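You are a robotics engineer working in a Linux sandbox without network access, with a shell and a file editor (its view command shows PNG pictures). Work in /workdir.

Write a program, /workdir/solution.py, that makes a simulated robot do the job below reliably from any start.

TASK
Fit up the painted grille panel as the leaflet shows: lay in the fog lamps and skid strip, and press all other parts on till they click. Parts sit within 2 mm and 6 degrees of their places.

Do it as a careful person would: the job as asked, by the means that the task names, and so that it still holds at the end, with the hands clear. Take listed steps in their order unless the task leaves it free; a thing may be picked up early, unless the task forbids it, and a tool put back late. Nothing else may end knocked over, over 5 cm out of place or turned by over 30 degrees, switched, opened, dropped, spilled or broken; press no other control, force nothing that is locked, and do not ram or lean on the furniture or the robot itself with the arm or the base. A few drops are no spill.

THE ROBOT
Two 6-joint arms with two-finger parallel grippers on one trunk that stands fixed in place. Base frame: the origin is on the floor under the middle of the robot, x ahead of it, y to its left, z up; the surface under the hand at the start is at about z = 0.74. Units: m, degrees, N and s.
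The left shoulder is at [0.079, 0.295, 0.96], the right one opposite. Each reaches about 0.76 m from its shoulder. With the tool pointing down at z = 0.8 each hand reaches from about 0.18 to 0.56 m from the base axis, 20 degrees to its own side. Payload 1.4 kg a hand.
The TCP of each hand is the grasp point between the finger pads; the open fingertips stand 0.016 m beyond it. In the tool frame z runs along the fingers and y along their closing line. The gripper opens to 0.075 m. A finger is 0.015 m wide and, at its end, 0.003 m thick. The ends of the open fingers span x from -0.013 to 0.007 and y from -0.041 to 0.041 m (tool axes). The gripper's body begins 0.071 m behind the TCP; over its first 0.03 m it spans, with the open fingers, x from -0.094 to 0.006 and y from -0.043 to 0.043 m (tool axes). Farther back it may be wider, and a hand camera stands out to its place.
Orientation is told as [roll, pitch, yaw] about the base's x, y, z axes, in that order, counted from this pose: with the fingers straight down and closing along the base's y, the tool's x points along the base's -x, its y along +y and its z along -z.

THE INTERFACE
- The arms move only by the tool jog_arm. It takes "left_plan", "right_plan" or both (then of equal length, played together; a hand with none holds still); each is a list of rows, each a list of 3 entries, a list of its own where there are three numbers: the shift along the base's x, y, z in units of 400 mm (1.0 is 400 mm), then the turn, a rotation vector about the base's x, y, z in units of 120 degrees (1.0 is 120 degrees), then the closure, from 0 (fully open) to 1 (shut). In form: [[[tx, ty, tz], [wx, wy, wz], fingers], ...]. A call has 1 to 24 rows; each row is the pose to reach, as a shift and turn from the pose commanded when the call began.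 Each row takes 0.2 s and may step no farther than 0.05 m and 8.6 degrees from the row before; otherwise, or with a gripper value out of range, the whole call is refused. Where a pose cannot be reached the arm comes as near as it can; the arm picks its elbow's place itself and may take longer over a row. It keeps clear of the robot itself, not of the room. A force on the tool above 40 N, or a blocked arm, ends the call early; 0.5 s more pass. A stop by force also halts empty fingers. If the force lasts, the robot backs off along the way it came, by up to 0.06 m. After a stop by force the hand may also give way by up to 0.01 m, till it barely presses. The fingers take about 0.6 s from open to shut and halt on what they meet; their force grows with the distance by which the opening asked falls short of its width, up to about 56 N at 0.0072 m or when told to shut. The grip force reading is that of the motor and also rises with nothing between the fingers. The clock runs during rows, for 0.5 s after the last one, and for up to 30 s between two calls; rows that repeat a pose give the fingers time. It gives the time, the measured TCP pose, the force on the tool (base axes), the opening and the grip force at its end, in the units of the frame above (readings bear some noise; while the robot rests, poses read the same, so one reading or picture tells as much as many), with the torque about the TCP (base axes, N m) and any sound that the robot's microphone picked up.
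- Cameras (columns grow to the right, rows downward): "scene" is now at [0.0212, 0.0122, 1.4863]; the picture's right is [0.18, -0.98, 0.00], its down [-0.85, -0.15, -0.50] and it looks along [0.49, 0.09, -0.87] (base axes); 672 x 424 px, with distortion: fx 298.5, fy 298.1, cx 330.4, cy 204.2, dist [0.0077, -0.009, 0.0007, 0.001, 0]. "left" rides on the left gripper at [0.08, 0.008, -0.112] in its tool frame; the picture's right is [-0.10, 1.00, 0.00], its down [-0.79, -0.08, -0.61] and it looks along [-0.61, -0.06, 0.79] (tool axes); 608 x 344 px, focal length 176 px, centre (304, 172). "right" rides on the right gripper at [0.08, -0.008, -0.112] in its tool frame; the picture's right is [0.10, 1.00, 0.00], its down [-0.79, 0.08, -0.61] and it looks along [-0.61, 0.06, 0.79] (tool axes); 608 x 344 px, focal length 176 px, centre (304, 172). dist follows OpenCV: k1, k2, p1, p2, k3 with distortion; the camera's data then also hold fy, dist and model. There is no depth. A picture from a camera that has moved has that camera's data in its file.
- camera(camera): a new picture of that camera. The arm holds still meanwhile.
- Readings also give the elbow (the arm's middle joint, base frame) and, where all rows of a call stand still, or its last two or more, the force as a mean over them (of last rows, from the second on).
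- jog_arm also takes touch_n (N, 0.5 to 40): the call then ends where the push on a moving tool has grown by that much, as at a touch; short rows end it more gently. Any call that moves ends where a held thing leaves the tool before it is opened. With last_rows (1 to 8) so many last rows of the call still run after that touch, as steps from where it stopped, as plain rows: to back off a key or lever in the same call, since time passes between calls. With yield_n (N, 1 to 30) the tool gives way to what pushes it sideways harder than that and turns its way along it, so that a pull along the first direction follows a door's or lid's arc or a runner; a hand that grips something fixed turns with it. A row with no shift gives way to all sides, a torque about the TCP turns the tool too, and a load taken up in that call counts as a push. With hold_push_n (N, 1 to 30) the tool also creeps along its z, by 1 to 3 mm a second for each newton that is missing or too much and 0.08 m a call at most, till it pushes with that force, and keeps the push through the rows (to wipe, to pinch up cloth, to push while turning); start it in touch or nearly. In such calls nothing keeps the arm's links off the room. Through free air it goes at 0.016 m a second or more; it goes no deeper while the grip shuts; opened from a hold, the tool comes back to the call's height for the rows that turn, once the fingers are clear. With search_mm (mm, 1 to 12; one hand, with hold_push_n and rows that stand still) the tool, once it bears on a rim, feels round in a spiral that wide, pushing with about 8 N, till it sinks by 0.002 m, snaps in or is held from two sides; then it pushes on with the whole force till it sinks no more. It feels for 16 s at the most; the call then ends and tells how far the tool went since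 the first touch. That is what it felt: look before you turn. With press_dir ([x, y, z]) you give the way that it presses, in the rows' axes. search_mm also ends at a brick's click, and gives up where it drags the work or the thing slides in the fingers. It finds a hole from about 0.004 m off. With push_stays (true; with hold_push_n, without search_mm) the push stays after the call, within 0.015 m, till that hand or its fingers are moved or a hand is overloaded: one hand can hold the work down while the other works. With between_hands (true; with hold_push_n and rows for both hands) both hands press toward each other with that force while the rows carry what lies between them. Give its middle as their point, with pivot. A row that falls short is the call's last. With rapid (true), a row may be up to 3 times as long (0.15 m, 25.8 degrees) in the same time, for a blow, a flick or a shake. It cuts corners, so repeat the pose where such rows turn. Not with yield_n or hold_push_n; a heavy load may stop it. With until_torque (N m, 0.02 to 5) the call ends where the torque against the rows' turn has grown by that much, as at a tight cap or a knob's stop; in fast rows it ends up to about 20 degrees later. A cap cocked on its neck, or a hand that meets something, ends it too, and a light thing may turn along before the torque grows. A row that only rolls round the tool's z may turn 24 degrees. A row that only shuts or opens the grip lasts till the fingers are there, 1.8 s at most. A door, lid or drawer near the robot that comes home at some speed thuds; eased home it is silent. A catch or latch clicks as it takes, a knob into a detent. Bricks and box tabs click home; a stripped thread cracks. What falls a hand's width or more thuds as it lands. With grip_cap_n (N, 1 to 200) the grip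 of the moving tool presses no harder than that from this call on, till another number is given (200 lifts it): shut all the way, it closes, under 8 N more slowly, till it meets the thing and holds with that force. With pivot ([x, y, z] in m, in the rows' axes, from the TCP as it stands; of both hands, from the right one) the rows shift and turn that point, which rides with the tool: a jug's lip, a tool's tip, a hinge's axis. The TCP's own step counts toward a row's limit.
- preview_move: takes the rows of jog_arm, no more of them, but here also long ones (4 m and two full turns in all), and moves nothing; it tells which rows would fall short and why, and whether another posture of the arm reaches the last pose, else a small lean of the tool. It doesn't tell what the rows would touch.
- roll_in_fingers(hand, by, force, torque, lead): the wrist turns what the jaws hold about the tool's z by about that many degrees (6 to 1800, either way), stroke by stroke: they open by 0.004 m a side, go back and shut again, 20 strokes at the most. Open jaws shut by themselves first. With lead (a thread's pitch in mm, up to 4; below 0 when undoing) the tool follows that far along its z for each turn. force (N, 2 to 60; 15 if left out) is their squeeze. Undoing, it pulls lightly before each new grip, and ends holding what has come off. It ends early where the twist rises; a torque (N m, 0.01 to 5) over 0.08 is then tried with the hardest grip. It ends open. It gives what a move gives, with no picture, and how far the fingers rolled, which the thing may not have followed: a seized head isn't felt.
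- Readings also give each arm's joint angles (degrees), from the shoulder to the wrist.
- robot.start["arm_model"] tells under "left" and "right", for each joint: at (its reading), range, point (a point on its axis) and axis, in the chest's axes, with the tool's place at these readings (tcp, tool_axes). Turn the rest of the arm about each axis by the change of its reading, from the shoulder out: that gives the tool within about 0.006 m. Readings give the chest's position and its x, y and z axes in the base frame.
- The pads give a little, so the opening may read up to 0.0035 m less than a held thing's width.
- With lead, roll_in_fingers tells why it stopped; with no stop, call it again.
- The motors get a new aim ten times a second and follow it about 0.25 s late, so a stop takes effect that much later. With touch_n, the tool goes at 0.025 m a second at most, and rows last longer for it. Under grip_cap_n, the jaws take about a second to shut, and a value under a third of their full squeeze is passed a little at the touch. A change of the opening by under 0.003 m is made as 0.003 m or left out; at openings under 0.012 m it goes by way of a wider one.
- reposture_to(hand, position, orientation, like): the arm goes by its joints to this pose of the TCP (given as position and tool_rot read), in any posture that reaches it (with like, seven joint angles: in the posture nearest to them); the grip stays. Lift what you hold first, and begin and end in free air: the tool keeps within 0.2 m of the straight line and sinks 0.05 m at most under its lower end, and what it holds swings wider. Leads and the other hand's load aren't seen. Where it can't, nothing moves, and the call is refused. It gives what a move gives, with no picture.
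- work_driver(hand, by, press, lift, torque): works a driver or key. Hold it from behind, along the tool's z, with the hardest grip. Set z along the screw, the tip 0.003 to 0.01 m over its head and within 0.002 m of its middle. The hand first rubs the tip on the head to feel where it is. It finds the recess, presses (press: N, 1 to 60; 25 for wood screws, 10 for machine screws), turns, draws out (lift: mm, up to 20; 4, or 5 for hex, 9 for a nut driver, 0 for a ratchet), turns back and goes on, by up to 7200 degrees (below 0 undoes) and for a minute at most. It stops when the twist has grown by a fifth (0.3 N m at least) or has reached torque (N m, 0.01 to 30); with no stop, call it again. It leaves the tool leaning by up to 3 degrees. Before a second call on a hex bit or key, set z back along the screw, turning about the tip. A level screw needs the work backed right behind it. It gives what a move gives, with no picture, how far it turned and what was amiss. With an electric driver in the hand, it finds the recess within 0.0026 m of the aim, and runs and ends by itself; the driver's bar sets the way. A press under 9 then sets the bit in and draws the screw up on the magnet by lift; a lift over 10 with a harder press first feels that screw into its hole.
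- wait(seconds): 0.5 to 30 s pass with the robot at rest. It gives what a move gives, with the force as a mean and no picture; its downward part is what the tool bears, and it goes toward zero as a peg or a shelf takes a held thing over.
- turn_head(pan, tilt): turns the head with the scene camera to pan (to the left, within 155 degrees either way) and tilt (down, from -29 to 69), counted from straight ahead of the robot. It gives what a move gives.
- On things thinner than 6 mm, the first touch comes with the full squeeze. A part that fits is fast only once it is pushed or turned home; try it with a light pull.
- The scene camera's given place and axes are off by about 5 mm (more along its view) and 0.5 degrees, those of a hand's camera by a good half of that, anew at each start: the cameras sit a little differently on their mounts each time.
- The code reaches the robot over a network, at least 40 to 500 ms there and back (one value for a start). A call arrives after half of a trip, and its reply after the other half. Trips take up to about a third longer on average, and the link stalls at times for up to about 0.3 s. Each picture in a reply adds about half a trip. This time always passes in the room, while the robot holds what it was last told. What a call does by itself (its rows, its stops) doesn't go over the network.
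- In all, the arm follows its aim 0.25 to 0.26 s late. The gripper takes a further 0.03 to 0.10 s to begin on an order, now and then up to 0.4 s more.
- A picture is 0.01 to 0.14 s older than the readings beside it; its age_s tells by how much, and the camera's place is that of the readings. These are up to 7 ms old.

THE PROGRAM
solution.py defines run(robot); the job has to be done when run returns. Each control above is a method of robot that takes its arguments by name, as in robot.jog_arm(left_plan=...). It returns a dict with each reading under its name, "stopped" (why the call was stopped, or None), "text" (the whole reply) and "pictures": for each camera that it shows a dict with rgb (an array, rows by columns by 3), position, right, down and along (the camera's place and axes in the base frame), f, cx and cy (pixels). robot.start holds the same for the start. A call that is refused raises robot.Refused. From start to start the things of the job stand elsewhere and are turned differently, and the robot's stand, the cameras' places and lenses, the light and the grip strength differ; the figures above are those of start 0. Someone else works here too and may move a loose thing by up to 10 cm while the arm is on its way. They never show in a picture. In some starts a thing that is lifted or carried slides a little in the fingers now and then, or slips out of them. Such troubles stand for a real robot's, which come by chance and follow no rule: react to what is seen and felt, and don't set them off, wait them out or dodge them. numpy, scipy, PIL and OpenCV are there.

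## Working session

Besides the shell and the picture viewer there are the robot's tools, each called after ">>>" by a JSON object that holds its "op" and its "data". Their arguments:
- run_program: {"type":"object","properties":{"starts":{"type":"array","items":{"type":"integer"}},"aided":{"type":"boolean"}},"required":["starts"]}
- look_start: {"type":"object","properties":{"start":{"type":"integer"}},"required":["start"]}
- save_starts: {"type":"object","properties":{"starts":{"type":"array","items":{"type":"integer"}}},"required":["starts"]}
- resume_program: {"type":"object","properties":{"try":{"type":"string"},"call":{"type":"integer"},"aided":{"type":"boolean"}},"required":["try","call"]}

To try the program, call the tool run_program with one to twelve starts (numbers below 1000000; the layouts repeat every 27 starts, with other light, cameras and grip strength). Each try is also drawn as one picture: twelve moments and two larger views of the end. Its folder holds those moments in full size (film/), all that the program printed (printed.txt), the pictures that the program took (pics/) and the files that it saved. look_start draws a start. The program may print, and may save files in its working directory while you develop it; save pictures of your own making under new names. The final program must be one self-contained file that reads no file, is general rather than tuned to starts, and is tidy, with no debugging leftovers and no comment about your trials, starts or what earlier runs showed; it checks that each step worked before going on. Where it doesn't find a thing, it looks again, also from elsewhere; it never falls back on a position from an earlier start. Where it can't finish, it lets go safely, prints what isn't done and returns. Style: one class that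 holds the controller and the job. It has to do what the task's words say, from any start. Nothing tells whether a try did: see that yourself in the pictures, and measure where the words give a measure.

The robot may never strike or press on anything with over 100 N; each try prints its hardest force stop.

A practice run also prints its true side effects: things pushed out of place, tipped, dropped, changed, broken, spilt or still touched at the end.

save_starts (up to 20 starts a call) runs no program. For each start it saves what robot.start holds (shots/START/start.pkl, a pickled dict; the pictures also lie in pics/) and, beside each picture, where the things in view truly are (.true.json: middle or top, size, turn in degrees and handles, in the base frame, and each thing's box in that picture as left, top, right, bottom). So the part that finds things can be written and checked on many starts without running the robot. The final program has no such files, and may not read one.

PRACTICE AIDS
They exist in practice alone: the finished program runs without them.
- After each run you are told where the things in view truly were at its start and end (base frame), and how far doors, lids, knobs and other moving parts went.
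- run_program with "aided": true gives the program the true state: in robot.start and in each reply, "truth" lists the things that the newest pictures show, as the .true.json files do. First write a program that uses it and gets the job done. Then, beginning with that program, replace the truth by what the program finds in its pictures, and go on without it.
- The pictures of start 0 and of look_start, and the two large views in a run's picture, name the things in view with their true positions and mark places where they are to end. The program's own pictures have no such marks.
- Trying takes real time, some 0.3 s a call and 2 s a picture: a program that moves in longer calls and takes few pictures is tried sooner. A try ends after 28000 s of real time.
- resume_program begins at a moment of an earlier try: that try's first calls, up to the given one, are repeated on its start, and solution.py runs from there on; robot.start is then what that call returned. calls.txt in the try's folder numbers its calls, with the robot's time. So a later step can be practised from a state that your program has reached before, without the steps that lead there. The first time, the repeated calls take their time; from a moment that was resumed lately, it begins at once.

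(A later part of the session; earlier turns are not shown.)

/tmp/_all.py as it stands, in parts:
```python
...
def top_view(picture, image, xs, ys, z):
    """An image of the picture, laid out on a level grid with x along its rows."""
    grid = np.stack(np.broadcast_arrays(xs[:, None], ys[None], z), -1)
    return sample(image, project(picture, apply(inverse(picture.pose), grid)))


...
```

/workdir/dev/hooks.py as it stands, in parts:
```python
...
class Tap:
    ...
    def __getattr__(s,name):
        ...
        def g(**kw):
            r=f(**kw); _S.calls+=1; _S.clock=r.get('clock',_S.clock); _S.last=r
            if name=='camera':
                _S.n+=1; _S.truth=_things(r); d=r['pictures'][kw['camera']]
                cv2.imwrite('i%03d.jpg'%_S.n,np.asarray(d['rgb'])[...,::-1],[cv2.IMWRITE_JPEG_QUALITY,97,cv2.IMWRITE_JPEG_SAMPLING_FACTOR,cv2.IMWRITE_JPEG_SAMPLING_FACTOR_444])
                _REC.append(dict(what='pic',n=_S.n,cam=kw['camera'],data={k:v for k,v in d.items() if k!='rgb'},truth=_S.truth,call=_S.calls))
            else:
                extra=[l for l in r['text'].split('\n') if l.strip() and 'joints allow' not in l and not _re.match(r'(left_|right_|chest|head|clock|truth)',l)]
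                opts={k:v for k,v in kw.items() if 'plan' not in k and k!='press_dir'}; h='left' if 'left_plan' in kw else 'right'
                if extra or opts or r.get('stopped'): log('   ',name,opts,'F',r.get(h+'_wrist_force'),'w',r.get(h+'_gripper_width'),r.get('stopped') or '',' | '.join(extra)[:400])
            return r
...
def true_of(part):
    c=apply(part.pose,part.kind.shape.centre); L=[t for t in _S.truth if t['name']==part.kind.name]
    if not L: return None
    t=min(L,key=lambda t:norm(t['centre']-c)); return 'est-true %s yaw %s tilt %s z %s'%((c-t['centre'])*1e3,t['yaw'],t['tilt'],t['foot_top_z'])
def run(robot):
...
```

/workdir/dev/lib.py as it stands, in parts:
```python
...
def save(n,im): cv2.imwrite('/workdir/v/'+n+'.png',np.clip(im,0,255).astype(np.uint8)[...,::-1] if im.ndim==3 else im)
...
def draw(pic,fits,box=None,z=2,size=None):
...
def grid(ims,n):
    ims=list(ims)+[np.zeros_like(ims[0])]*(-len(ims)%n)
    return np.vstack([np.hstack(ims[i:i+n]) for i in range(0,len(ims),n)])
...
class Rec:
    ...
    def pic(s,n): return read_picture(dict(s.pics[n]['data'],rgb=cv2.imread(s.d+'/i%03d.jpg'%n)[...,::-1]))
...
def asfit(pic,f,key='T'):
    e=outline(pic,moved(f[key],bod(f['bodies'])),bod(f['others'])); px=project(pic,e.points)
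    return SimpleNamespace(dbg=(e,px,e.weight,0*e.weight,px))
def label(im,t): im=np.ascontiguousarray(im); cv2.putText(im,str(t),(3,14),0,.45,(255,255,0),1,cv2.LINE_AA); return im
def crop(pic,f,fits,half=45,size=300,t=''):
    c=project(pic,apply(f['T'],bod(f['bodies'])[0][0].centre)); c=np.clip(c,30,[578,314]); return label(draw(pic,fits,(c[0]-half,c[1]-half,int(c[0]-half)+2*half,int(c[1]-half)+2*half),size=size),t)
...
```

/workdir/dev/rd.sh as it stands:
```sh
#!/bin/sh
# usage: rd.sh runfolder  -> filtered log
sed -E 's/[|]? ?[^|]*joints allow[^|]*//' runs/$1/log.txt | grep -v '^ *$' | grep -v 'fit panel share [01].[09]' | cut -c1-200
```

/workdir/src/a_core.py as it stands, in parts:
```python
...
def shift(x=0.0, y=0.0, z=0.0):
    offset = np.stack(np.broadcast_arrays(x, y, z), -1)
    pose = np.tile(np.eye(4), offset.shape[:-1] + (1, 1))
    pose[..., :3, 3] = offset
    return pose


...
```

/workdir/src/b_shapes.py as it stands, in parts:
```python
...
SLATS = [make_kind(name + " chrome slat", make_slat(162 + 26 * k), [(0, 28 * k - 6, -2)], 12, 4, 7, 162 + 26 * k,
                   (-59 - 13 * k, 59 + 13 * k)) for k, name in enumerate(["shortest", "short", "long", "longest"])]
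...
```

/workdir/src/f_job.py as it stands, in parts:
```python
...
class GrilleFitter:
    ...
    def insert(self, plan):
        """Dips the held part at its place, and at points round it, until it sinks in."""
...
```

```bash
cd /workdir && dev/rd.sh 012_start8 | sed -n '/PART/,$p' | grep -v ' fit \| steer ' | cut -c12-170 | sed 's/est-true/et/; s/jog_arm {}//; s/  */ /g'
```

```text
 PART longest chrome slat left 8.0 [ 0 -24 -91] [ 0 -24 -88]
 picked gap 0.0109 et [-2.3 -7.1 0.3] yaw -91.0 tilt 0 z [0.74, 0.754]
 at [ 0.3 0.9 20.8 -0.4 0.1 -0.4] grip [-0.1 0.3 1.1 -0.2 -1.2 0.1] et [-1.5 -8.9 -1.2] yaw -88.0 tilt 1 z [0.792, 0.81]
 at [ 2.1 1.8 12.5 0.8 -0.2 0.4] grip [-0.3 0.4 1.2 -0.3 -0.3 0.1] et [-1.8 -9.1 -1.5] yaw -87.0 tilt 1 z [0.783, 0.803]
 at [-0.4 -0.7 5. -0.5 -0.3 0. ] grip [-0.2 0.4 1.3 -0.3 -0.6 0.2] et [-1.2 -8.5 -2. ] yaw -88.0 tilt 0 z [0.779, 0.793]
 at [ 1.2 -0.6 4.7 -0.5 -0.3 0.1] grip [-0.1 0.5 1.4 -0.3 -0.9 0.2] et [-1.6 -9.4 -2.3] yaw -88.0 tilt 0 z [0.779, 0.793]
 at [ 0.3 0.7 4.8 -0.4 -0.5 0.2] grip [-0. 0.5 1.5 -0.3 -1.1 0.2] et [-1.6 -9. -2.2] yaw -88.0 tilt 0 z [0.779, 0.793]
 at [ 0.1 -0.7 4.7 -0.5 -0.3 0.1] grip [-0. 0.6 1.5 -0.3 -1.4 0.2] et [-0.8 -9.5 -2.3] yaw -88.0 tilt 0 z [0.779, 0.793]
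 at [-0.4 -1.1 4.6 -0.5 -0.5 0.1] grip [-0. 0.6 1.5 -0.3 -1.7 0.1] et [-1.3 -8.8 -2.4] yaw -88.0 tilt 0 z [0.779, 0.793]
 at [ 1. -1.1 4.4 -0.5 -0.3 0.2] grip [ 0. 0.6 1.5 -0.3 -2. 0.1] et [-0.8 -8.9 -2.6] yaw -88.0 tilt 0 z [0.779, 0.793]
 at [-0.2 -1.2 4.4 -0.5 -0.4 -0. ] grip [-0.2 0.6 1.6 -0.3 -2.3 0.1] et [-1. -9. -2.6] yaw -88.0 tilt 0 z [0.779, 0.793]
 at [ 1.1 -2.6 3.5 -0.4 -0.5 0.1] grip [-0.3 0.6 1.6 -0.3 -2.4 0.1] et [-0.8 -9.4 -2.5] yaw -88.0 tilt 0 z [0.778, 0.792]
 at [ 0.4 -1.2 4.4 -0.4 -0.5 0. ] grip [-0.3 0.7 1.6 -0.3 -2.6 0.1] et [ -0.5 -10. -2.6] yaw -88.0 tilt 0 z [0.779, 0.793]
 at [-0.3 1.3 4.8 -0.6 -0.8 0.2] grip [-0.3 0.6 1.6 -0.3 -3. 0.1] et [-1.2 -9.5 -2.2] yaw -88.0 tilt 0 z [0.779, 0.793]
 at [ 2.2 1.6 4.6 -0.4 -0.5 0.5] grip [-0.4 0.6 1.6 -0.3 -3.2 0.1] et [ -0.7 -10.2 -2.4] yaw -87.0 tilt 0 z [0.779, 0.793]
 at [-1.4 1. 4.7 -0.7 -0.3 0.3] grip [-0.4 0.6 1.6 -0.3 -3.7 0.1] et [-1.2 -9.8 -2.3] yaw -88.0 tilt 0 z [0.779, 0.793]
 at [ 0.1 -3.7 0.3 -0.7 -0.7 -0.1] grip [-0.4 0.5 1.7 -0.3 -3.9 0. ] et [ -0.8 -10.4 -2.7] yaw -88.0 tilt 0 z [0.774, 0.789]
 F [0.5, 0.0, 21.9] w 0.0109 heard: snap
 pressed True
 at [ 0.4 -4.1 -2.4 -0.7 -1. 0.1] grip [-0.4 0.6 1.7 -0.3 -3.9 0. ] et [-0.5 -9.9 -2.4] yaw -88.0 tilt 0 z [0.772, 0.786]
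 END et [-0.8 -5.8 -0. ] yaw -88.0 tilt 0 z [0.772, 0.786]
 PART shortest chrome slat left 0.0 [ 0 -4 32] [ 0 -4 -88]
 FAIL the shortest chrome slat isn't where it was
 PART fog lamp left 0.0 [ 0 0 -92] [0 0 2]
 picked gap 0.0468 et [-1.8 -7. -0.1] yaw -122.0 tilt 0 z [0.74, 0.776]
 at [ 2.1 0.1 26.7 -0.1 0.2 0.3] grip [ 0.5 -0.2 -0.4 0. -0.1 -0.4] et [ 0.9 -6.4 -0.3] yaw -28.0 tilt 0 z [0.788, 0.824]
 at [ 2.5 0.2 19.9 -0.2 -0.5 0.2] grip [ 0.5 -0.3 -0.4 0.1 -0.5 -0.6] et [ 1.1 -6.2 -0.1] yaw -29.0 tilt 0 z [0.781, 0.817]
 at [ 1.6 -0.4 3.6 -0. -0.7 -0. ] grip [ 0.5 -0.2 -0.4 0.2 -0.5 -0.6] et [ 1.1 -5.9 -0.4] yaw -29.0 tilt 0 z [0.765, 0.801]
 pressed False
 at [ 1.6 -0.3 -1.9 -0.1 -0.8 0.1] grip [ 0.5 -0.2 -0.5 0.3 -0.5 -0.6] et [ 1.1 -5.7 0.1] yaw -29.0 tilt 0 z [0.759, 0.795]
 END et [-1.3 -6.5 3. ] yaw -29.0 tilt 0 z [0.758, 0.794]
 PART lamp ring left 0.0 [ 0 0 -26] [0 0 2]
 picked gap 0.0561 et [ 0.3 -6.5 -1.5] yaw -26.0 tilt 0 z [0.74, 0.758]
 at [-2. 1.7 33.3 0.4 -0.3 0.5] grip [-0.2 0. 0.6 0.6 1. -0.6] et [ 0.7 -5.8 -2. ] yaw 2.0 tilt 2 z [0.808, 0.827]
 at [-0.7 0.6 18.9 0.3 0.1 0.4] grip [-0.4 -0.1 0.4 0.4 0.9 -0.9] et [ 0.1 -5.9 -1.3] yaw 1.0 tilt 1 z [0.794, 0.813]
 at [ 0.8 -0.4 5. -0. -0.5 0.2] grip [-0.4 -0.1 0.4 0.4 0.9 -0.9] et [-0.9 -4.9 12.7] yaw 1.0 tilt 2 z [0.779, 0.799]
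 F [-0.9, 0.6, 19.3] w 0.0558 heard: snap
 pressed True
 at [ 1.1 -0.1 -1.9 -0. -0.1 -0.2] grip [-0.1 -0. 0.6 0.4 1.5 -0.7] et [-0.1 -5.6 -2.1] yaw 1.0 tilt 0 z [0.774, 0.792]
 END et [-1.3 -5.5 -0.3] yaw 1.0 tilt 0 z [0.774, 0.792]
 PART running lamp left 0.0 [ 0 0 -95] [ 0 0 -88]
 picked gap 0.0149 et [-0.6 -7.4 -2.5] yaw 85.0 tilt 0 z [0.742, 0.761]
 at [-0.1 2.1 24.7 -0.2 -0. 0.3] grip [-2. 0.1 3.3 0.7 -0.5 -0. ] et [-0.5 -7. -1.8] yaw 92.0 tilt 1 z [0.794, 0.813]
 at [-0.3 -0.5 12.1 -0. -0.2 0.1] grip [-1.9 0.1 3.3 0.8 -0.6 -0. ] et [-0.7 -7.7 -1.4] yaw 92.0 tilt 1 z [0.781, 0.8]
 at [ 0.4 -0.7 4. -0. -0.4 -0.2] grip [-1.8 0.1 3.2 0.8 -0.5 0. ] et [-1. -6.9 -1.5] yaw 92.0 tilt 1 z [0.772, 0.792]
 at [-2.1 -0.1 5.5 0.1 0.1 0.3] grip [-1.8 0.1 3.1 0.9 -0.5 0. ] et [-0.5 -7.3 -2. ] yaw 92.0 tilt 1 z [0.774, 0.794]
 at [ 0.2 -0.4 -0.6 -0.2 -0.2 0. ] grip [-1.7 0.2 2.9 1. -0.4 0. ] et [-0.2 -6.5 -1.1] yaw 92.0 tilt 1 z [0.767, 0.787]
 F [-1.6, 0.9, 17.6] w 0.0149 heard: snap
 pressed True
 at [ 0.5 -0.6 -2.1 -0.2 -0.6 0.1] grip [-1.7 0.2 2.8 1.2 -0.2 0. ] et [-1. -6.7 -1.6] yaw 92.0 tilt 0 z [0.766, 0.785]
 END et [-1.4 -6.2 0.5] yaw 92.0 tilt 0 z [0.766, 0.785]
 PART parking sensor right 1.0 [ 0 8 -100] [ 0 8 -13]
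 picked gap 0.0205 et [ 10.7 -16.3 0.5] yaw 95.0 tilt 0 z [0.74, 0.761]
 at [-2.1 0.3 31.4 0.3 0.1 0.1] grip [ 2. -0. -0.4 0. 0. -0. ] et [-1.5 -6.3 -0.1] yaw -179.0 tilt 1 z [0.793, 0.814]
 at [-0.7 1.2 17.1 0.2 0.3 0.2] grip [ 2. -0. -0.4 0. 0. -0. ] et [-3.5 -7.3 13.9] yaw -179.0 tilt 0 z [0.779, 0.8]
 at [-0.9 -0. 5.1 0.1 -0.2 0.2] grip [ 2. -0. -0.4 0. 0. -0. ] et [-3.5 -5.3 26.9] yaw -179.0 tilt 1 z [0.767, 0.788]
 F [0.0, 1.3, 12.8] w 0.0205 heard: snap
 pressed True
 at [-0.5 -0.1 0.1 0.1 -0.4 0.1] grip [ 2. -0. -0.4 0. 0. -0. ] et [-3.5 -5.3 31.9] yaw -179.0 tilt 0 z [0.762, 0.783]
 END et [-1.5 -5.5 0.5] yaw -179.0 tilt 0 z [0.762, 0.783]
 PART towing eye cover right 0.0 [ 0 0 -111] [0 0 2]
 picked gap 0.0295 et [ -8.2 -11.5 -0.6] yaw -110.0 tilt 0 z [0.74, 0.757]
 at [ 2. -4.1 22.2 -0.2 0.1 -0.1] grip [0.4 0.5 0.5 0.5 1.5 0.1] et [-178.2 -375.5 -49.6] yaw 3.0 tilt 3 z [0.789, 0.808]
 at [-0.3 -0.1 12.6 -0.2 0.1 0.1] grip [0.4 0.5 0.5 0.5 1.5 0.1] et [-175.2 -379.5 -39.6] yaw 3.0 tilt 3 z [0.779, 0.798]
 at [-1.7 -0.7 7.2 -0.1 -0.2 0.1] grip [-0. 0.5 0.3 0.5 1. 0.1] et [ 1.6 -5.7 -1.3] yaw 3.0 tilt 3 z [0.774, 0.792]
 at [-1. 1.7 7.3 0.2 0.1 -0.2] grip [-0. 0.5 0.3 0.5 1. 0.1] et [ 0.6 -7.7 -1.3] yaw 3.0 tilt 2 z [0.774, 0.792]
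 at [ 2.7 0.3 0.5 0.4 -0.7 0.1] grip [-0.2 0.5 0.2 0.5 0.7 0.1] et [ 1.9 -5.8 -1. ] yaw 3.0 tilt 2 z [0.767, 0.785]
 F [1.0, 1.0, 17.3] w 0.0295 heard: snap
 pressed True
 at [ 3.3 0.5 -1.1 0.6 -1.2 -0.1] grip [-0.4 0.5 0.2 0.6 0.7 0. ] et [ 1.5 -5.6 -1.6] yaw 3.0 tilt 0 z [0.766, 0.783]
 END et [-1.7 -6. -0.5] yaw 3.0 tilt 0 z [0.766, 0.783]
 PART front camera left 43.0 [ 0 -2 -139] [ 0 -2 81]
 PART radar cover right 4.0 [ 0 -20 -106] [ 0 -20 92]
 picked gap 0.0226 et [-6.8 -9. -0.1] yaw -106.0 tilt 0 z [0.74, 0.757]
 at [ 0. -2.9 23.1 -0.4 0.6 -0.4] grip [-0.3 -0. 0.3 0.2 -0.8 0.2] et [-0.7 -3.9 -0.4] yaw 92.0 tilt 1 z [0.79, 0.808]
 at [ 1.1 -0.8 11.9 -0.2 0.1 -0.1] grip [-0.2 0. 0.3 0.3 -0.8 0.3] et [-0.7 -3.9 -0.6] yaw 93.0 tilt 1 z [0.779, 0.797]
 at [ 0.3 -0.2 6.1 -0.2 0.1 0. ] grip [-0.1 0. 0.2 0.3 -1. 0.2] et [-1.6 -4.3 -0.4] yaw 93.0 tilt 1 z [0.773, 0.791]
 at [-0.4 -0.7 6.1 -0. 0.1 0. ] grip [ 0.1 0. 0.2 0.4 -1.1 0.2] et [-1.2 -4.8 -0.4] yaw 93.0 tilt 1 z [0.773, 0.791]
 at [-0.3 -1. 6.3 -0.1 -0.1 0.3] grip [-0. 0.1 0.2 0.4 -1. 0.1] et [-1.2 -5.1 -0.2] yaw 93.0 tilt 1 z [0.773, 0.791]
 at [ 0.3 1.4 0. 0.2 0.2 -0.2] grip [ 0.2 0. 0.2 0.5 -1.2 0.2] et [-1.5 -4.8 -0.5] yaw 92.0 tilt 1 z [0.767, 0.785]
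 F [1.3, 2.5, 20.9] w 0.0226 heard: snap
 pressed True
 at [-0.1 1.4 -1.2 0.7 0.3 -0.1] grip [ 0.2 0.1 0.1 0.5 -1.5 0.3] et [-0.9 -4.8 -0.7] yaw 93.0 tilt 0 z [0.766, 0.783]
 END et [-0.8 -6.1 0.5] yaw 92.0 tilt 0 z [0.766, 0.783]
 PART skid strip right 0.0 [ 0 -4 7] [ 0 -4 92]
 picked gap 0.0232 et [-1. -7.1 -0.1] yaw 7.0 tilt 0 z [0.74, 0.752]
 at [ 1.3 -1.9 18.6 0.1 0.1 -0.1] grip [-0.7 -0.2 -0. -0.3 0.3 0.1] et [-1.5 -6.3 -0.3] yaw 92.0 tilt 1 z [0.789, 0.803]
 at [-2.6 -2.9 6.2 -0.2 0.4 0.1] grip [-0.7 -0.3 0. -0.1 -0.1 0. ] et [-1.3 -6.3 0.2] yaw 92.0 tilt 1 z [0.777, 0.79]
 at [-0. -0.6 -0.1 -0.3 -0. -0.1] grip [-0.8 -0.3 -0.1 -0.1 0.2 0.2] et [-0.7 -6. -0.1] yaw 92.0 tilt 0 z [0.771, 0.783]
 pressed False
 at [ 0.4 -0.1 0.5 -0.3 -0. -0. ] grip [-0.7 -0.3 -0.2 -0.1 0.2 0.2] et [-1.3 -6.5 -0.4] yaw 92.0 tilt 0 z [0.771, 0.784]
 END et [-1.7 -6.4 0. ] yaw 92.0 tilt 0 z [0.771, 0.783]
```

```bash
cd /workdir && dev/rd.sh 012_start13 | sed -n '/PART/,$p' | grep -v ' fit \| steer ' | cut -c12-170 | sed 's/est-true/et/; s/jog_arm {}//; s/  */ /g' | awk '/^ at/{n++; last=$0; if(n==3)print; next}{if(n>3)print "  x" n, last; n=0; print}' ; dev/rd.sh 012_start8 | grep ' fit ' | awk '{printf "%s %s %s; ", $3, substr($5,1,5), $(NF-4)}'
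```

```text
 PART longest chrome slat left 17.0 [ 0 32 93] [ 0 32 87]
 picked gap 0.0111 et [ 2.6 -4.3 -0. ] yaw 93.0 tilt 0 z [0.74, 0.754]
 at [-0.8 -3. 9.3 0.7 -0.4 -0.1] grip [ 0.4 -0.5 0. 0.6 -2.1 -0.2] et [ 4.1 -4.6 0.3] yaw 87.0 tilt 1 z [0.779, 0.796]
  x31  at [ 1. 0.3 4.5 -0.9 0. 0.3] grip [ 1.4 -1.2 0.8 -0.6 -7.5 -0.7] et [ 4. -4.1 0.5] yaw 87.0 tilt 2 z [0.771, 0.794]
 FAIL the longest chrome slat doesn't go in
 PART shortest chrome slat left 1.0 [ 0 -8 -70] [ 0 -8 -93]
 picked gap 0.0111 et [ 4. -6.7 -0. ] yaw -70.0 tilt 0 z [0.74, 0.754]
 at [-0.6 0.5 7.2 0.1 0. -0.2] grip [-0.8 0.4 0.3 -0.1 1.1 -0.4] et [ 3.4 -7.2 -0.8] yaw -93.0 tilt 1 z [0.779, 0.795]
  x24  at [-0. -3.3 2.2 -0.2 -0.2 -0.3] grip [-1.8 0.1 1.3 -0. 3. 0.1] et [ 4. -8. -0.8] yaw -93.0 tilt 1 z [0.774, 0.79]
 F [1.2, -2.5, 18.8] w 0.0111 heard: snap
 pressed True
 END et [ 4. -3.7 -0. ] yaw -93.0 tilt 0 z [0.772, 0.786]
 PART fog lamp left 0.0 [ 0 0 -102] [ 0 0 -33]
 picked gap 0.047 et [ 3.1 -5.9 0.2] yaw -177.0 tilt 0 z [0.74, 0.776]
 at [ 0.9 -1. 3.1 0.2 0.3 -0. ] grip [ 0.1 -0.1 -0.7 0.2 0.9 0.1] et [ 4.5 -5.5 0.1] yaw -107.0 tilt 0 z [0.764, 0.8]
 pressed False
 END et [ 3.4 -4.5 3. ] yaw -107.0 tilt 0 z [0.758, 0.794]
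 PART lamp ring left 0.0 [ 0 0 -46] [ 0 0 -33]
 picked gap 0.056 et [ 4.6 -3.9 -2.2] yaw -46.0 tilt 0 z [0.742, 0.76]
 at [-2.1 -0.6 10.5 -0.1 0.2 -0.1] grip [-2. -0.1 0.5 0.2 1. -0.2] et [ 7.5 -5.7 6.2] yaw -33.0 tilt 1 z [0.787, 0.806]
  x6  at [ 1.8 -0.2 8.9 -0.1 -0.6 0.2] grip [-3.1 -0.4 0.8 -0.4 2.3 -0.7] et [ 5.1 -5.7 -3.3] yaw -33.0 tilt 3 z [0.784, 0.805]
 F [1.4, -2.5, 19.0] w 0.056 heard: snap
 pressed True
 END et [ 3.4 -4.5 -0.3] yaw -33.0 tilt 0 z [0.774, 0.792]
 PART running lamp left 0.0 [ 0 0 16] [ 0 0 87]
 picked gap 0.015 et [ 3.2 -4.4 -0.9] yaw 16.0 tilt 0 z [0.74, 0.759]
 at [ 0.1 -0.6 6.4 -0.2 -0.1 0.2] grip [-0.7 -0.1 0.8 -0. 1.7 0.2] et [ 3.5 -4.1 -0.1] yaw 88.0 tilt 1 z [0.773, 0.793]
  x4  at [-0.1 -0.1 0.5 -0.2 0.3 0.1] grip [-0.8 -0.1 0.8 -0.2 1.7 0.2] et [ 3.4 -3.5 -0. ] yaw 88.0 tilt 1 z [0.767, 0.787]
 F [3.4, -0.9, 18.8] w 0.015 heard: snap
 pressed True
 END et [ 3.4 -4.5 0.5] yaw 88.0 tilt 0 z [0.766, 0.785]
 PART parking sensor right 0.0 [ 0 0 -92] [ 0 0 -33]
 picked gap 0.021 et [ 3.7 -4.2 -0.5] yaw -92.0 tilt 0 z [0.74, 0.761]
 at [-1.1 1. 11.3 -0.1 -0. 0.1] grip [ 1.3 -0. 0.7 0.2 -0.7 0. ] et [ 3.4 -4.5 -0.2] yaw -33.0 tilt 0 z [0.773, 0.794]
  x4  at [-0.3 -0.2 2.2 -0.3 -0.3 0.1] grip [ 1.3 -0. 0.7 0.2 -0.7 0. ] et [ 3.4 -3.5 8.8] yaw -33.0 tilt 0 z [0.764, 0.785]
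 F [-1.4, -0.8, 18.4] w 0.021 heard: snap
 pressed True
 END et [ 3.4 -4.5 0.5] yaw -33.0 tilt 0 z [0.762, 0.783]
 PART towing eye cover right 7.0 [ 0 -28 -14] [ 0 -28 -33]
 picked gap 0.03 et [ 4.6 -4.5 -0. ] yaw -89.0 tilt 0 z [0.74, 0.757]
 at [ 0.7 -0.5 1.5 -0.2 -0.1 -0.1] grip [-1.1 0.3 -0.8 0.6 -1.8 -0.1] et [ 4.1 -4.4 -0. ] yaw -108.0 tilt 2 z [0.767, 0.785]
 F [-0.2, 1.6, 20.3] w 0.03 heard: snap
 pressed True
 END et [ 3.3 -3.9 -0.5] yaw -108.0 tilt 0 z [0.766, 0.783]
 PART front camera right 19.0 [ 0 34 -102] [ 0 -56 -3]
 picked gap 0.0251 et [ 4. -5.5 0.7] yaw -12.0 tilt 90 z [0.74, 0.762]
 at [ 2.8 1.4 11.3 0.6 -0.7 -0.1] grip [ 1.6 0. -2.4 -0. 2.2 -0.3] et [ 2.7 -3.7 0.8] yaw 87.0 tilt 3 z [0.773, 0.801]
  x4  at [-1.5 0.1 3.4 0.2 -0. 0.3] grip [ 1.6 0. -2.4 -0. 2.2 -0.3] et [ 6.7 -2.7 8.8] yaw 87.0 tilt 3 z [0.765, 0.793]
 F [-3.3, -1.2, 6.2] w 0.0251 stopped in row 8 (right hand): the arm was blocked (hand on something outside); the commanded pose is now the meas
 FAIL the right arm was held up: stopped in row 8 (right hand): the arm was blocked (hand on something outside); the commanded pose is now the measured one
 F [-0.6, -0.8, 2.7] w 0.0349 stops so far: 1
 F [-0.3, -0.2, -1.1] w 0.035 stops so far: 1
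 PART radar cover right 5.0 [ 0 -24 26] [ 0 -24 87]
 F [1.1, -1.1, 0.5] w 0.044 stops so far: 1
 F [0.0, 0.0, 0.7] w 0.04 stops so far: 1
 F [1.8, 0.6, -0.2] w 0.04 stops so far: 1
 F [-5.0, -0.9, 5.6] w 0.04 stops so far: 1
 F [-2.3, -0.8, -0.1] w 0.04 stops so far: 1
 F [0.4, -0.1, -0.5] w 0.04 stops so far: 1
 F [5.7, -1.3, 0.5] w 0.0399 stops so far: 1
 F [0.0, 0.2, -0.5] w 0.04 stops so far: 1
 F [-0.9, 0.3, 3.4] w 0.0232 stops so far: 1
 F [-0.8, 1.0, 0.9] w 0.0232 stops so far: 1
 picked gap 0.0232 et [ 4.6 -4.3 -0. ] yaw -147.0 tilt 2 z [0.74, 0.758]
 F [3.7, 3.1, 0.3] w 0.0231 stops so far: 1
 F [0.1, -0.4, 0.3] w 0.0231 stops so far: 1
 F [-2.2, -1.2, 3.3] w 0.0231 stops so far: 1
 F [-1.7, -0.9, 9.9] w 0.0231 stops so far: 1
 F [-4.1, -3.3, 7.6] w 0.0231 stops so far: 1
 F [1.8, -0.5, 10.4] w 0.023 stops so far: 1
 F [-2.2, -2.7, 10.8] w 0.023 stops so far: 1
 F [-2.0, -1.3, 11.0] w 0.023 stops so far: 1
 F [-2.9, -3.2, 9.5] w 0.023 stops so far: 1
 F [0.0, 0.0, 11.2] w 0.023 stops so far: 1
 F [-3.9, -3.5, 6.8] w 0.023 stops so far: 1
 F [-1.2, -0.3, 9.1] w 0.023 stops so far: 1
 F [-1.8, -2.4, 10.7] w 0.023 stops so far: 1
 F [-0.1, -0.5, 10.0] w 0.023 stops so far: 1
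 F [-0.1, 0.0, 10.0] w 0.023 stops so far: 1
 F [0.5, -0.7, 9.2] w 0.023 stops so far: 1
 F [-1.6, -0.5, 7.5] w 0.023 stops so far: 1
 F [-0.9, 0.2, 9.1] w 0.023 stops so far: 1
 F [-0.3, 0.1, 10.4] w 0.023 stops so far: 1
 F [-2.5, -1.6, 7.0] w 0.023 stops so far: 1
 F [-2.3, -1.1, 7.6] w 0.023 stops so far: 1
 F [-2.7, -1.3, 7.4] w 0.023 stops so far: 1
 F [-0.4, -0.9, 9.2] w 0.023 stops so far: 1
 F [-0.9, -0.5, 8.6] w 0.023 stops so far: 1
 F [-1.9, -1.8, 9.2] w 0.023 stops so far: 1
 F [-1.3, -1.7, 8.1] w 0.023 stops so far: 1
 F [-2.7, -2.9, 6.6] w 0.023 stops so far: 1
 F [-3.2, -4.0, 7.2] w 0.023 stops so far: 1
 F [-2.6, -1.9, 7.1] w 0.023 stops so far: 1
 F [-0.1, 0.3, 9.8] w 0.023 stops so far: 1
 F [0.4, -0.4, 9.7] w 0.023 stops so far: 1
 F [0.4, -1.4, 8.8] w 0.023 stops so far: 1
 F [-2.8, -1.9, 10.0] w 0.023 stops so far: 1
 FAIL the radar cover doesn't go in
 F [1.8, 0.6, 3.8] w 0.0328 stops so far: 1
 F [0.5, 0.4, -0.3] w 0.0329 stops so far: 1
 PART skid strip right 0.0 [ 0 0 -2] [ 0 0 87]
 F [0.0, -0.5, -0.1] w 0.044 stops so far: 1
 F [-1.4, 0.7, 0.4] w 0.0399 stops so far: 1
 F [0.1, 0.1, 0.0] w 0.0399 stops so far: 1
 F [-0.7, -0.2, 6.7] w 0.0399 stops so far: 1
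 F [0.5, -1.1, 3.8] w 0.0399 stops so far: 1
 F [0.4, -0.8, 4.1] w 0.0399 stops so far: 1
 F [0.1, -0.4, 2.7] w 0.0399 stops so far: 1
 F [0.3, -0.6, 1.7] w 0.0399 stops so far: 1
 F [-1.4, 0.5, 7.2] w 0.0231 stops so far: 1
 F [-0.8, 1.5, 0.0] w 0.0231 stops so far: 1
 picked gap 0.0231 et [ 3.8 -4.7 0.7] yaw -176.0 tilt 1 z [0.74, 0.752]
 F [5.7, 2.2, -0.8] w 0.0231 stops so far: 1
 F [-0.7, -1.4, 0.7] w 0.0231 stops so far: 1
 F [-1.8, -1.9, 1.6] w 0.0231 stops so far: 1
 F [-0.5, 0.8, 7.9] w 0.0231 stops so far: 1
 F [-0.8, 1.0, 7.8] w 0.0231 stops so far: 1
 F [0.7, 3.0, 8.8] w 0.0231 stops so far: 1
 F [-1.4, 1.4, 7.8] w 0.0231 stops so far: 1
 F [-0.6, 2.2, 8.3] w 0.0231 stops so far: 1
 F [-0.2, 4.2, 9.5] w 0.0231 stops so far: 1
 F [-0.5, 3.0, 8.2] w 0.0231 stops so far: 1
 F [-2.6, 0.4, 6.5] w 0.0231 stops so far: 1
 F [-3.4, -0.1, 5.2] w 0.0231 stops so far: 1
 F [-1.1, 1.4, 6.8] w 0.0231 stops so far: 1
 F [-0.4, 5.0, 9.5] w 0.0231 stops so far: 1
 F [-2.6, 0.8, 6.8] w 0.0231 stops so far: 1
 F [1.3, 1.5, 8.1] w 0.0231 stops so far: 1
 F [1.7, 2.5, 6.9] w 0.0231 stops so far: 1
 F [-2.5, -3.3, 2.5] w 0.0231 stops so far: 1
 pressed False
 F [1.9, 2.5, 3.4] w 0.033 stops so far: 1
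 F [2.0, 1.9, 0.0] w 0.033 stops so far: 1
 END et [14.1 -4.3 -3. ] yaw -93.0 tilt 13 z [0.771, 0.788]
 F [-0.4, -0.2, 0.4] w 0.0251 stops so far: 1
 F [2.0, -2.2, 1.8] w 0.033 stops so far: 1
 F [0.5, -1.3, -0.2] w 0.033 stops so far: 1
#0 panel 0.89; #2 f1 0.89; #3 f1 0.99; #8 f1 0.97; #9 f1 0.94; #14 longe 0.77; #15 longe 0.77; #16 longe 0.72; #17 longe 0.72; #18 longe 0.78; #19 longe 0.81; #20 longe 0.83; #21 longe 0.80; #22 longe 0.84; #23 longe 0.84; #24 longe 0.82; #25 longe 0.85; #26 longe 0.86; #27 longe 0.86; #28 longe 0.89; #29 longe 0.83; #30 longe 0.87; #31 longe 0.84; #32 longe 0.82; #33 longe 0.81; #35 short 0.48; #36 fog 1.00; #37 fog 1.00; #38 fog 0.94; #39 fog 1.00; #40 fog 0.82; #41 fog 0.91; #42 fog 0.91; #43 fog 0.97; #45 lamp 0.87; #46 panel 0.87; #46 lamp 0.75; #47 panel 0.77; #47 lamp 0.64; #48 panel 0.85; #48 lamp 0.76; #49 lamp 0.65; #50 lamp 0.51; #51 lamp 0.46; #52 lamp 0.72; #54 runni 0.93; #55 runni 0.97; #56 runni 0.92; #57 runni 0.98; #58 runni 0.96; #59 runni 0.79; #60 runni 0.77; #61 runni 0.77; #62 runni 0.89; #63 runni 0.88; #64 panel 0.84; #65 panel 0.10; #65 parki 0.70; #66 panel 0.17; #66 parki 0.69; #67 panel 0.11; #67 parki 0.60; #68 panel 0.11; #68 parki 0.46; #69 parki 0.83; #70 parki 0.00; #71 parki 0.00; #72 parki 0.00; #74 towin 0.88; #75 towin 0.84; #76 towin 0.60; #77 towin 0.59; #78 towin 0.44; #79 towin 0.37; #80 towin 0.65; #81 towin 0.49; #82 towin 0.76; #83 towin 0.72; #85 radar 0.97; #86 radar 0.98; #87 radar 0.88; #88 radar 0.97; #89 panel 0.84; #89 radar 0.96; #90 radar 1.00; #91 radar 0.97; #92 radar 0.93; #93 radar 0.89; #94 radar 0.79; #95 radar 0.94; #96 panel 0.87; #97 skid 1.00; #98 skid 0.99; #99 skid 0.85; #100 skid 0.88; #101 skid 0.86; #102 skid 0.68; #103 panel 0.86; #103 skid 0.88; #104 skid 0.89; #105 panel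 0.79; 
```

```bash
cd /workdir && sed -i "s/(left_|right_|chest|head|clock|truth)/(left_|right_|chest|head|clock|truth|stops so far)/" dev/hooks.py; grep 'was blocked' runs/012_start13/log.txt | head -1 | cut -c1-500; dev/rd.sh 012_start13 | sed -n '/PART front/,$p' | grep ' steer \|PART\|FAIL' | head -24 | cut -c12-100 | sed 's/  */ /g' | tr '\n' ';'; echo; dev/rd.sh 012_start8 | sed -n '/PART running/,$p' | grep ' steer \|PART\|FAIL\|picked' | head -12 | cut -c12-100 | sed 's/  */ /g' | tr '\n' ';'
cat > /tmp/t.py <<'EOF'
import sys; sys.path.insert(0,'/workdir/dev')
from lib import *
ims=[]
r=Rec('012_start8')
for f in r.fits:
    if f['name']!='panel' and f['n'] in (16,31,35,74,76,77,82,67):
        p=r.pic(f['n']); a=asfit(p,f)
        if 'slat' in f['name']:
            c=a.dbg[1][a.dbg[1][:,1].argmin()].astype(int); ims.append(label(draw(p,[a],(c[0]-30,c[1]-20,c[0]+30,c[1]+40),size=340),f['n']))
        else: ims.append(crop(p,f,[a],32,340,f['n']))
save('a',grid(ims,4))
EOF
rm -f v/*.png; python3 /tmp/t.py
```

```text
 354  577.5     jog_arm {} F [-3.3, -1.2, 6.2] w 0.0251 stopped in row 8 (right hand): the arm was blocked (hand on something outside); the commanded pose is now the measured one stops so far: 1 | stopped in row 8 (right hand): the arm was blocked (hand on something outside); the commanded pose is now the measured one
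 PART front camera right 19.0 [ 0 34 -102] [ 0 -56 -3]; steer 18 True [-1.9 0. 0.5] F [-3.2 0.9 0.2]; steer 3 True [-0. 0.7 0.9] F [-2.1 0.4 0.2]; steer 1 False [0.7 0.1 0.5] F [-1.6 0.3 0. ]; steer 5 False [ 1. -0.1 6.4] F [-2.1 0.3 1.6]; steer 1 False [ 0. 0.6 -2.2] F [ 1.5 -1.3 -0.5]; steer 1 False [-0.7 0.6 -2.1] F [ 0.3 -0.7 -0.8]; steer 1 False [-0.8 0.4 -2.3] F [-1.5 1.1 -0.4]; steer 1 False [-0.6 0.8 -2.1] F [-0.3 -0.1 -0.9]; steer 2 True [-0.3 -0.2 -2.2] F [ 0.3 0.1 -1.1]; steer 21 True [-2. -0.7 -1.8] F [-0.7 0.1 0.6]; steer 1 True [-0.2 -1.7 -1. ] F [-0.2 1.2 1.5]; steer 6 False [2.8 0.9 8.9] F [-3.2 -0.8 4. ]; steer 6 False [0.5 0.9 1.8] F [ 0. -0.9 0.6]; FAIL the right arm was held up: stopped in row 8 (right hand): the arm was blocked (hand; steer 5 True [ -9. -6.8 -12.9] F [-0.3 -0.2 -1.1]; PART radar cover right 5.0 [ 0 -24 26] [ 0 -24 87]; steer 17 True [ -8. -7.3 -10. ] F [ 1.1 -1.1 0.5]; steer 2 True [ -8.8 -7.4 -11.1] F [0. 0. 0.7]; steer 2 False [ -8.6 -7.2 -10.3] F [ 1.8 0.6 -0.2]; steer 3 False [-11.8 -9.2 5.5] F [-5. -0.9 5.6]; steer 2 True [-10.9 -9.4 -7.6] F [-2.3 -0.8 -0.1]; steer 2 True [-6.8 -7.8 -6.7] F [ 0.4 -0.1 -0.5]; steer 2 True [-7.5 -9.2 -7.2] F [ 5.7 -1.3 0.5];
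 PART running lamp left 0.0 [ 0 0 -95] [ 0 0 -88]; steer 22 True [-1. -0.4 -1.3] F [ 0.6 -0.3 0.8]; steer 3 True [-0.7 -0.3 0.1] F [0.3 0. 0.5]; steer 1 False [-0.7 -0.4 -1.4] F [0.1 0.8 0.3]; steer 4 False [-1.3 0.3 5.6] F [-3.1 -0.4 3.4]; steer 1 True [-2.2 1.2 -5.9] F [ 1.3 -0.6 0. ]; steer 1 True [ 1.4 -1.3 0.7] F [-1.2 -1.1 0. ]; steer 1 True [0.6 0.3 0.9] F [ 1.2 0.5 -0.1]; steer 1 True [ 0.9 -0.3 1.3] F [0.7 0.4 0.5]; steer 2 True [ 1.5 0.2 -1.8] F [ 0.5 0.2 -1.1]; picked gap 0.0149 est-true [-0.6 -7.4 -2.5] yaw 85.0 tilt 0 z [0.742, 0.761]; steer 8 True [0.2 1.6 1.3] F [0.8 0.7 0.4];
```

View /workdir/v/a.png

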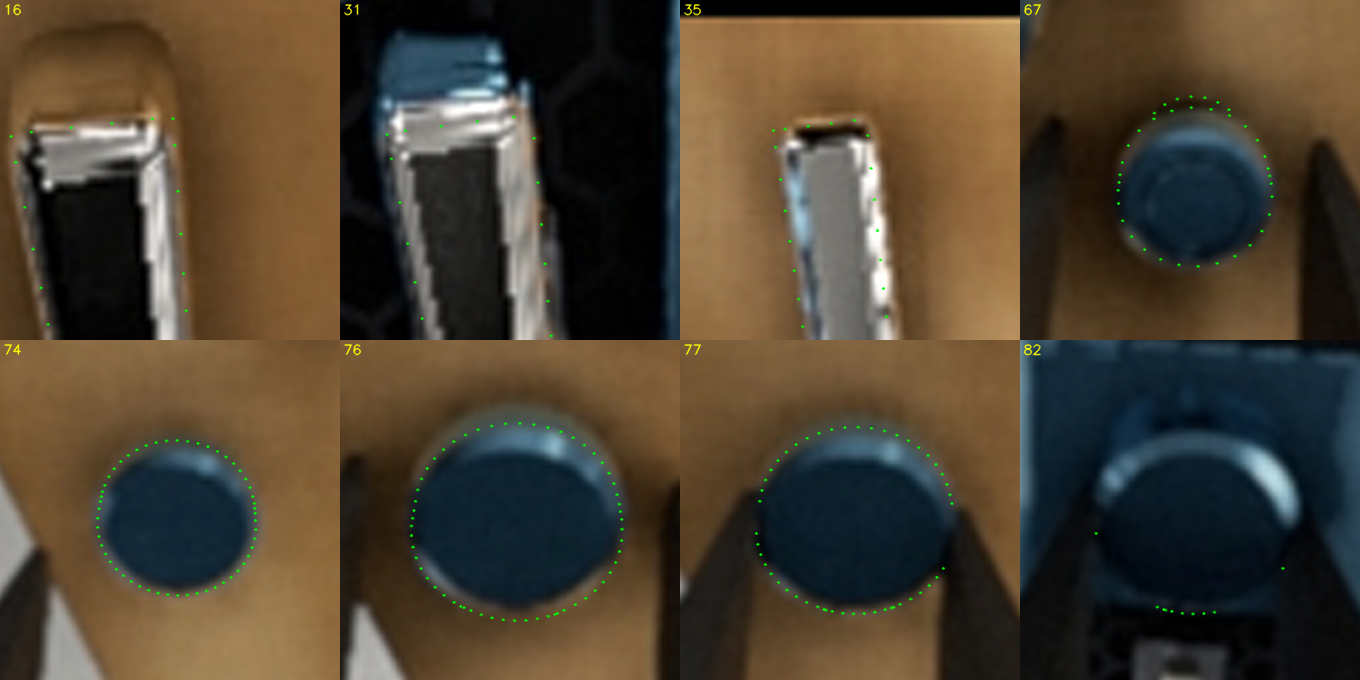

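```bash
cd /workdir && cat > /tmp/t.py <<'EOF'
import sys; sys.path.insert(0,'/workdir/dev')
from lib import *
ims=[]
for nm,kind in (('012_start8',SLATS[3]),('012_start13',SLATS[0])):
    r=Rec(nm); n=max(f['n'] for f in r.fits if f['name']==kind.name)+1
    f=[f for f in r.fits if f['name']=='panel' and f['n']==n][0]; p=r.pic(n)
    g=dict(T=f['T']@f['bodies'][0][1]@kind.seats[0],bodies=[(kind.name,shift())],others=[o for o in f['others'] if o[0]!=kind.name])
    ims.append(label(draw(p,[asfit(p,f),asfit(p,g)],(190,0,430,280),z=3),n))
save('a',grid(ims,2))
EOF
rm -f v/*.png; python3 /tmp/t.py
```

```text
(no output)
```

View /workdir/v/a.png

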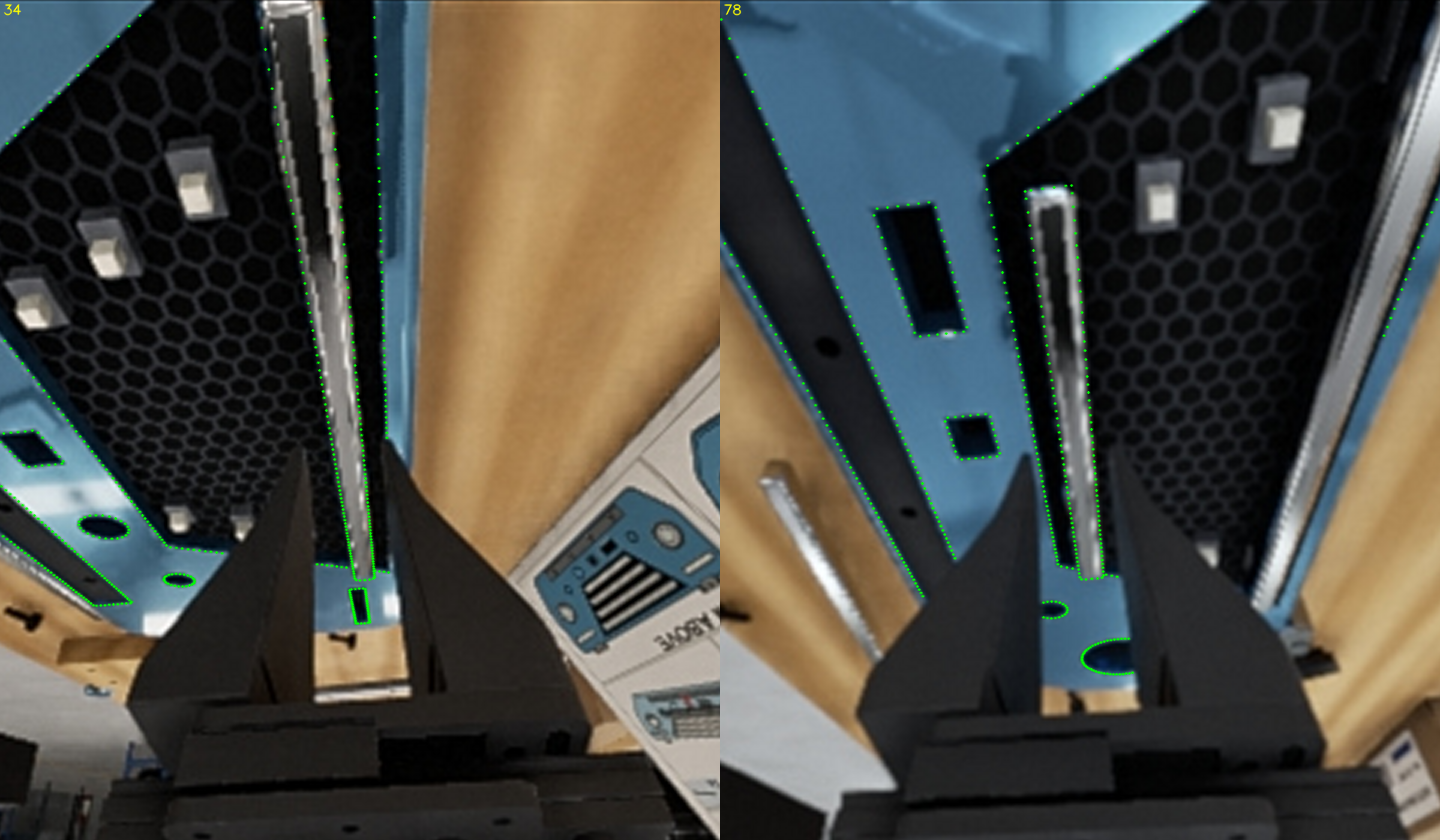

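```bash
cd /workdir && cat > /tmp/t.py <<'EOF'
import sys; sys.path.insert(0,'/workdir/dev')
from lib import *
ims=[]
for nm,kind in (('012_start8',SLATS[3]),('012_start13',SLATS[0]),('012_start13',SLATS[3])):
    r=Rec(nm); F=[f for f in r.fits if f['name']==kind.name]
    for f in F[:6]+F[-2:-1]:
        p=r.pic(f['n']); a=asfit(p,f); c=a.dbg[1][a.dbg[1][:,1].argsort()[:4]].mean(0).astype(int); ims.append(label(draw(p,[a],(c[0]-20,c[1]-18,c[0]+20,c[1]+22),size=200),f['n']))
save('a',grid(ims,7))
EOF
rm -f v/*.png; python3 /tmp/t.py
```

```text
(no output)
```

View /workdir/v/a.png

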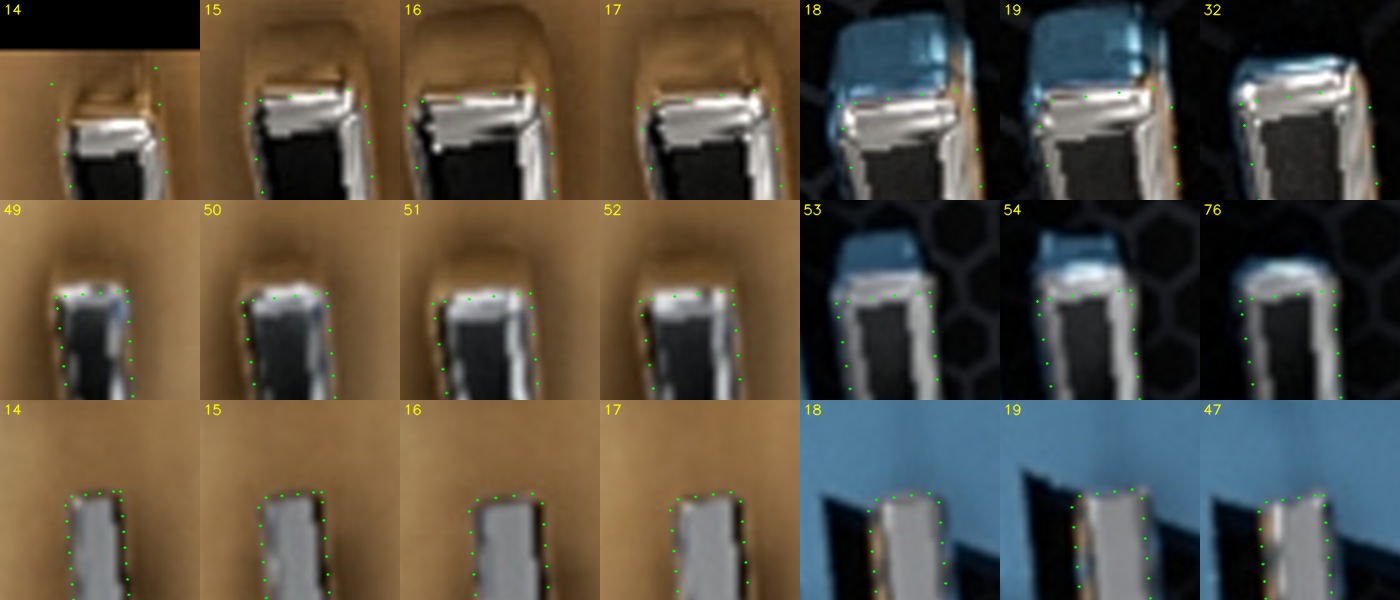

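```bash
cd /workdir
cat > /tmp/t.py <<'EOF'
import sys; sys.path.insert(0,'/workdir/dev')
from lib import *
ims=[]
for nm in ('012_start8','012_start13'):
    p=Rec(nm).pic(1); xs,ys=np.arange(1.0,.1,-.002),np.arange(.8,-.8,-.002)
    v=top_view(p,p.rgb,xs,ys,.75); w=(v[...,0]-v[...,2])/(v[...,0]+v[...,2]+20)
    ims+=[v,np.repeat((128+250*w)[...,None],3,2)]
save('a',grid(ims,2))
EOF
rm -f v/*.png; python3 /tmp/t.py
```

```text
(no output)
```

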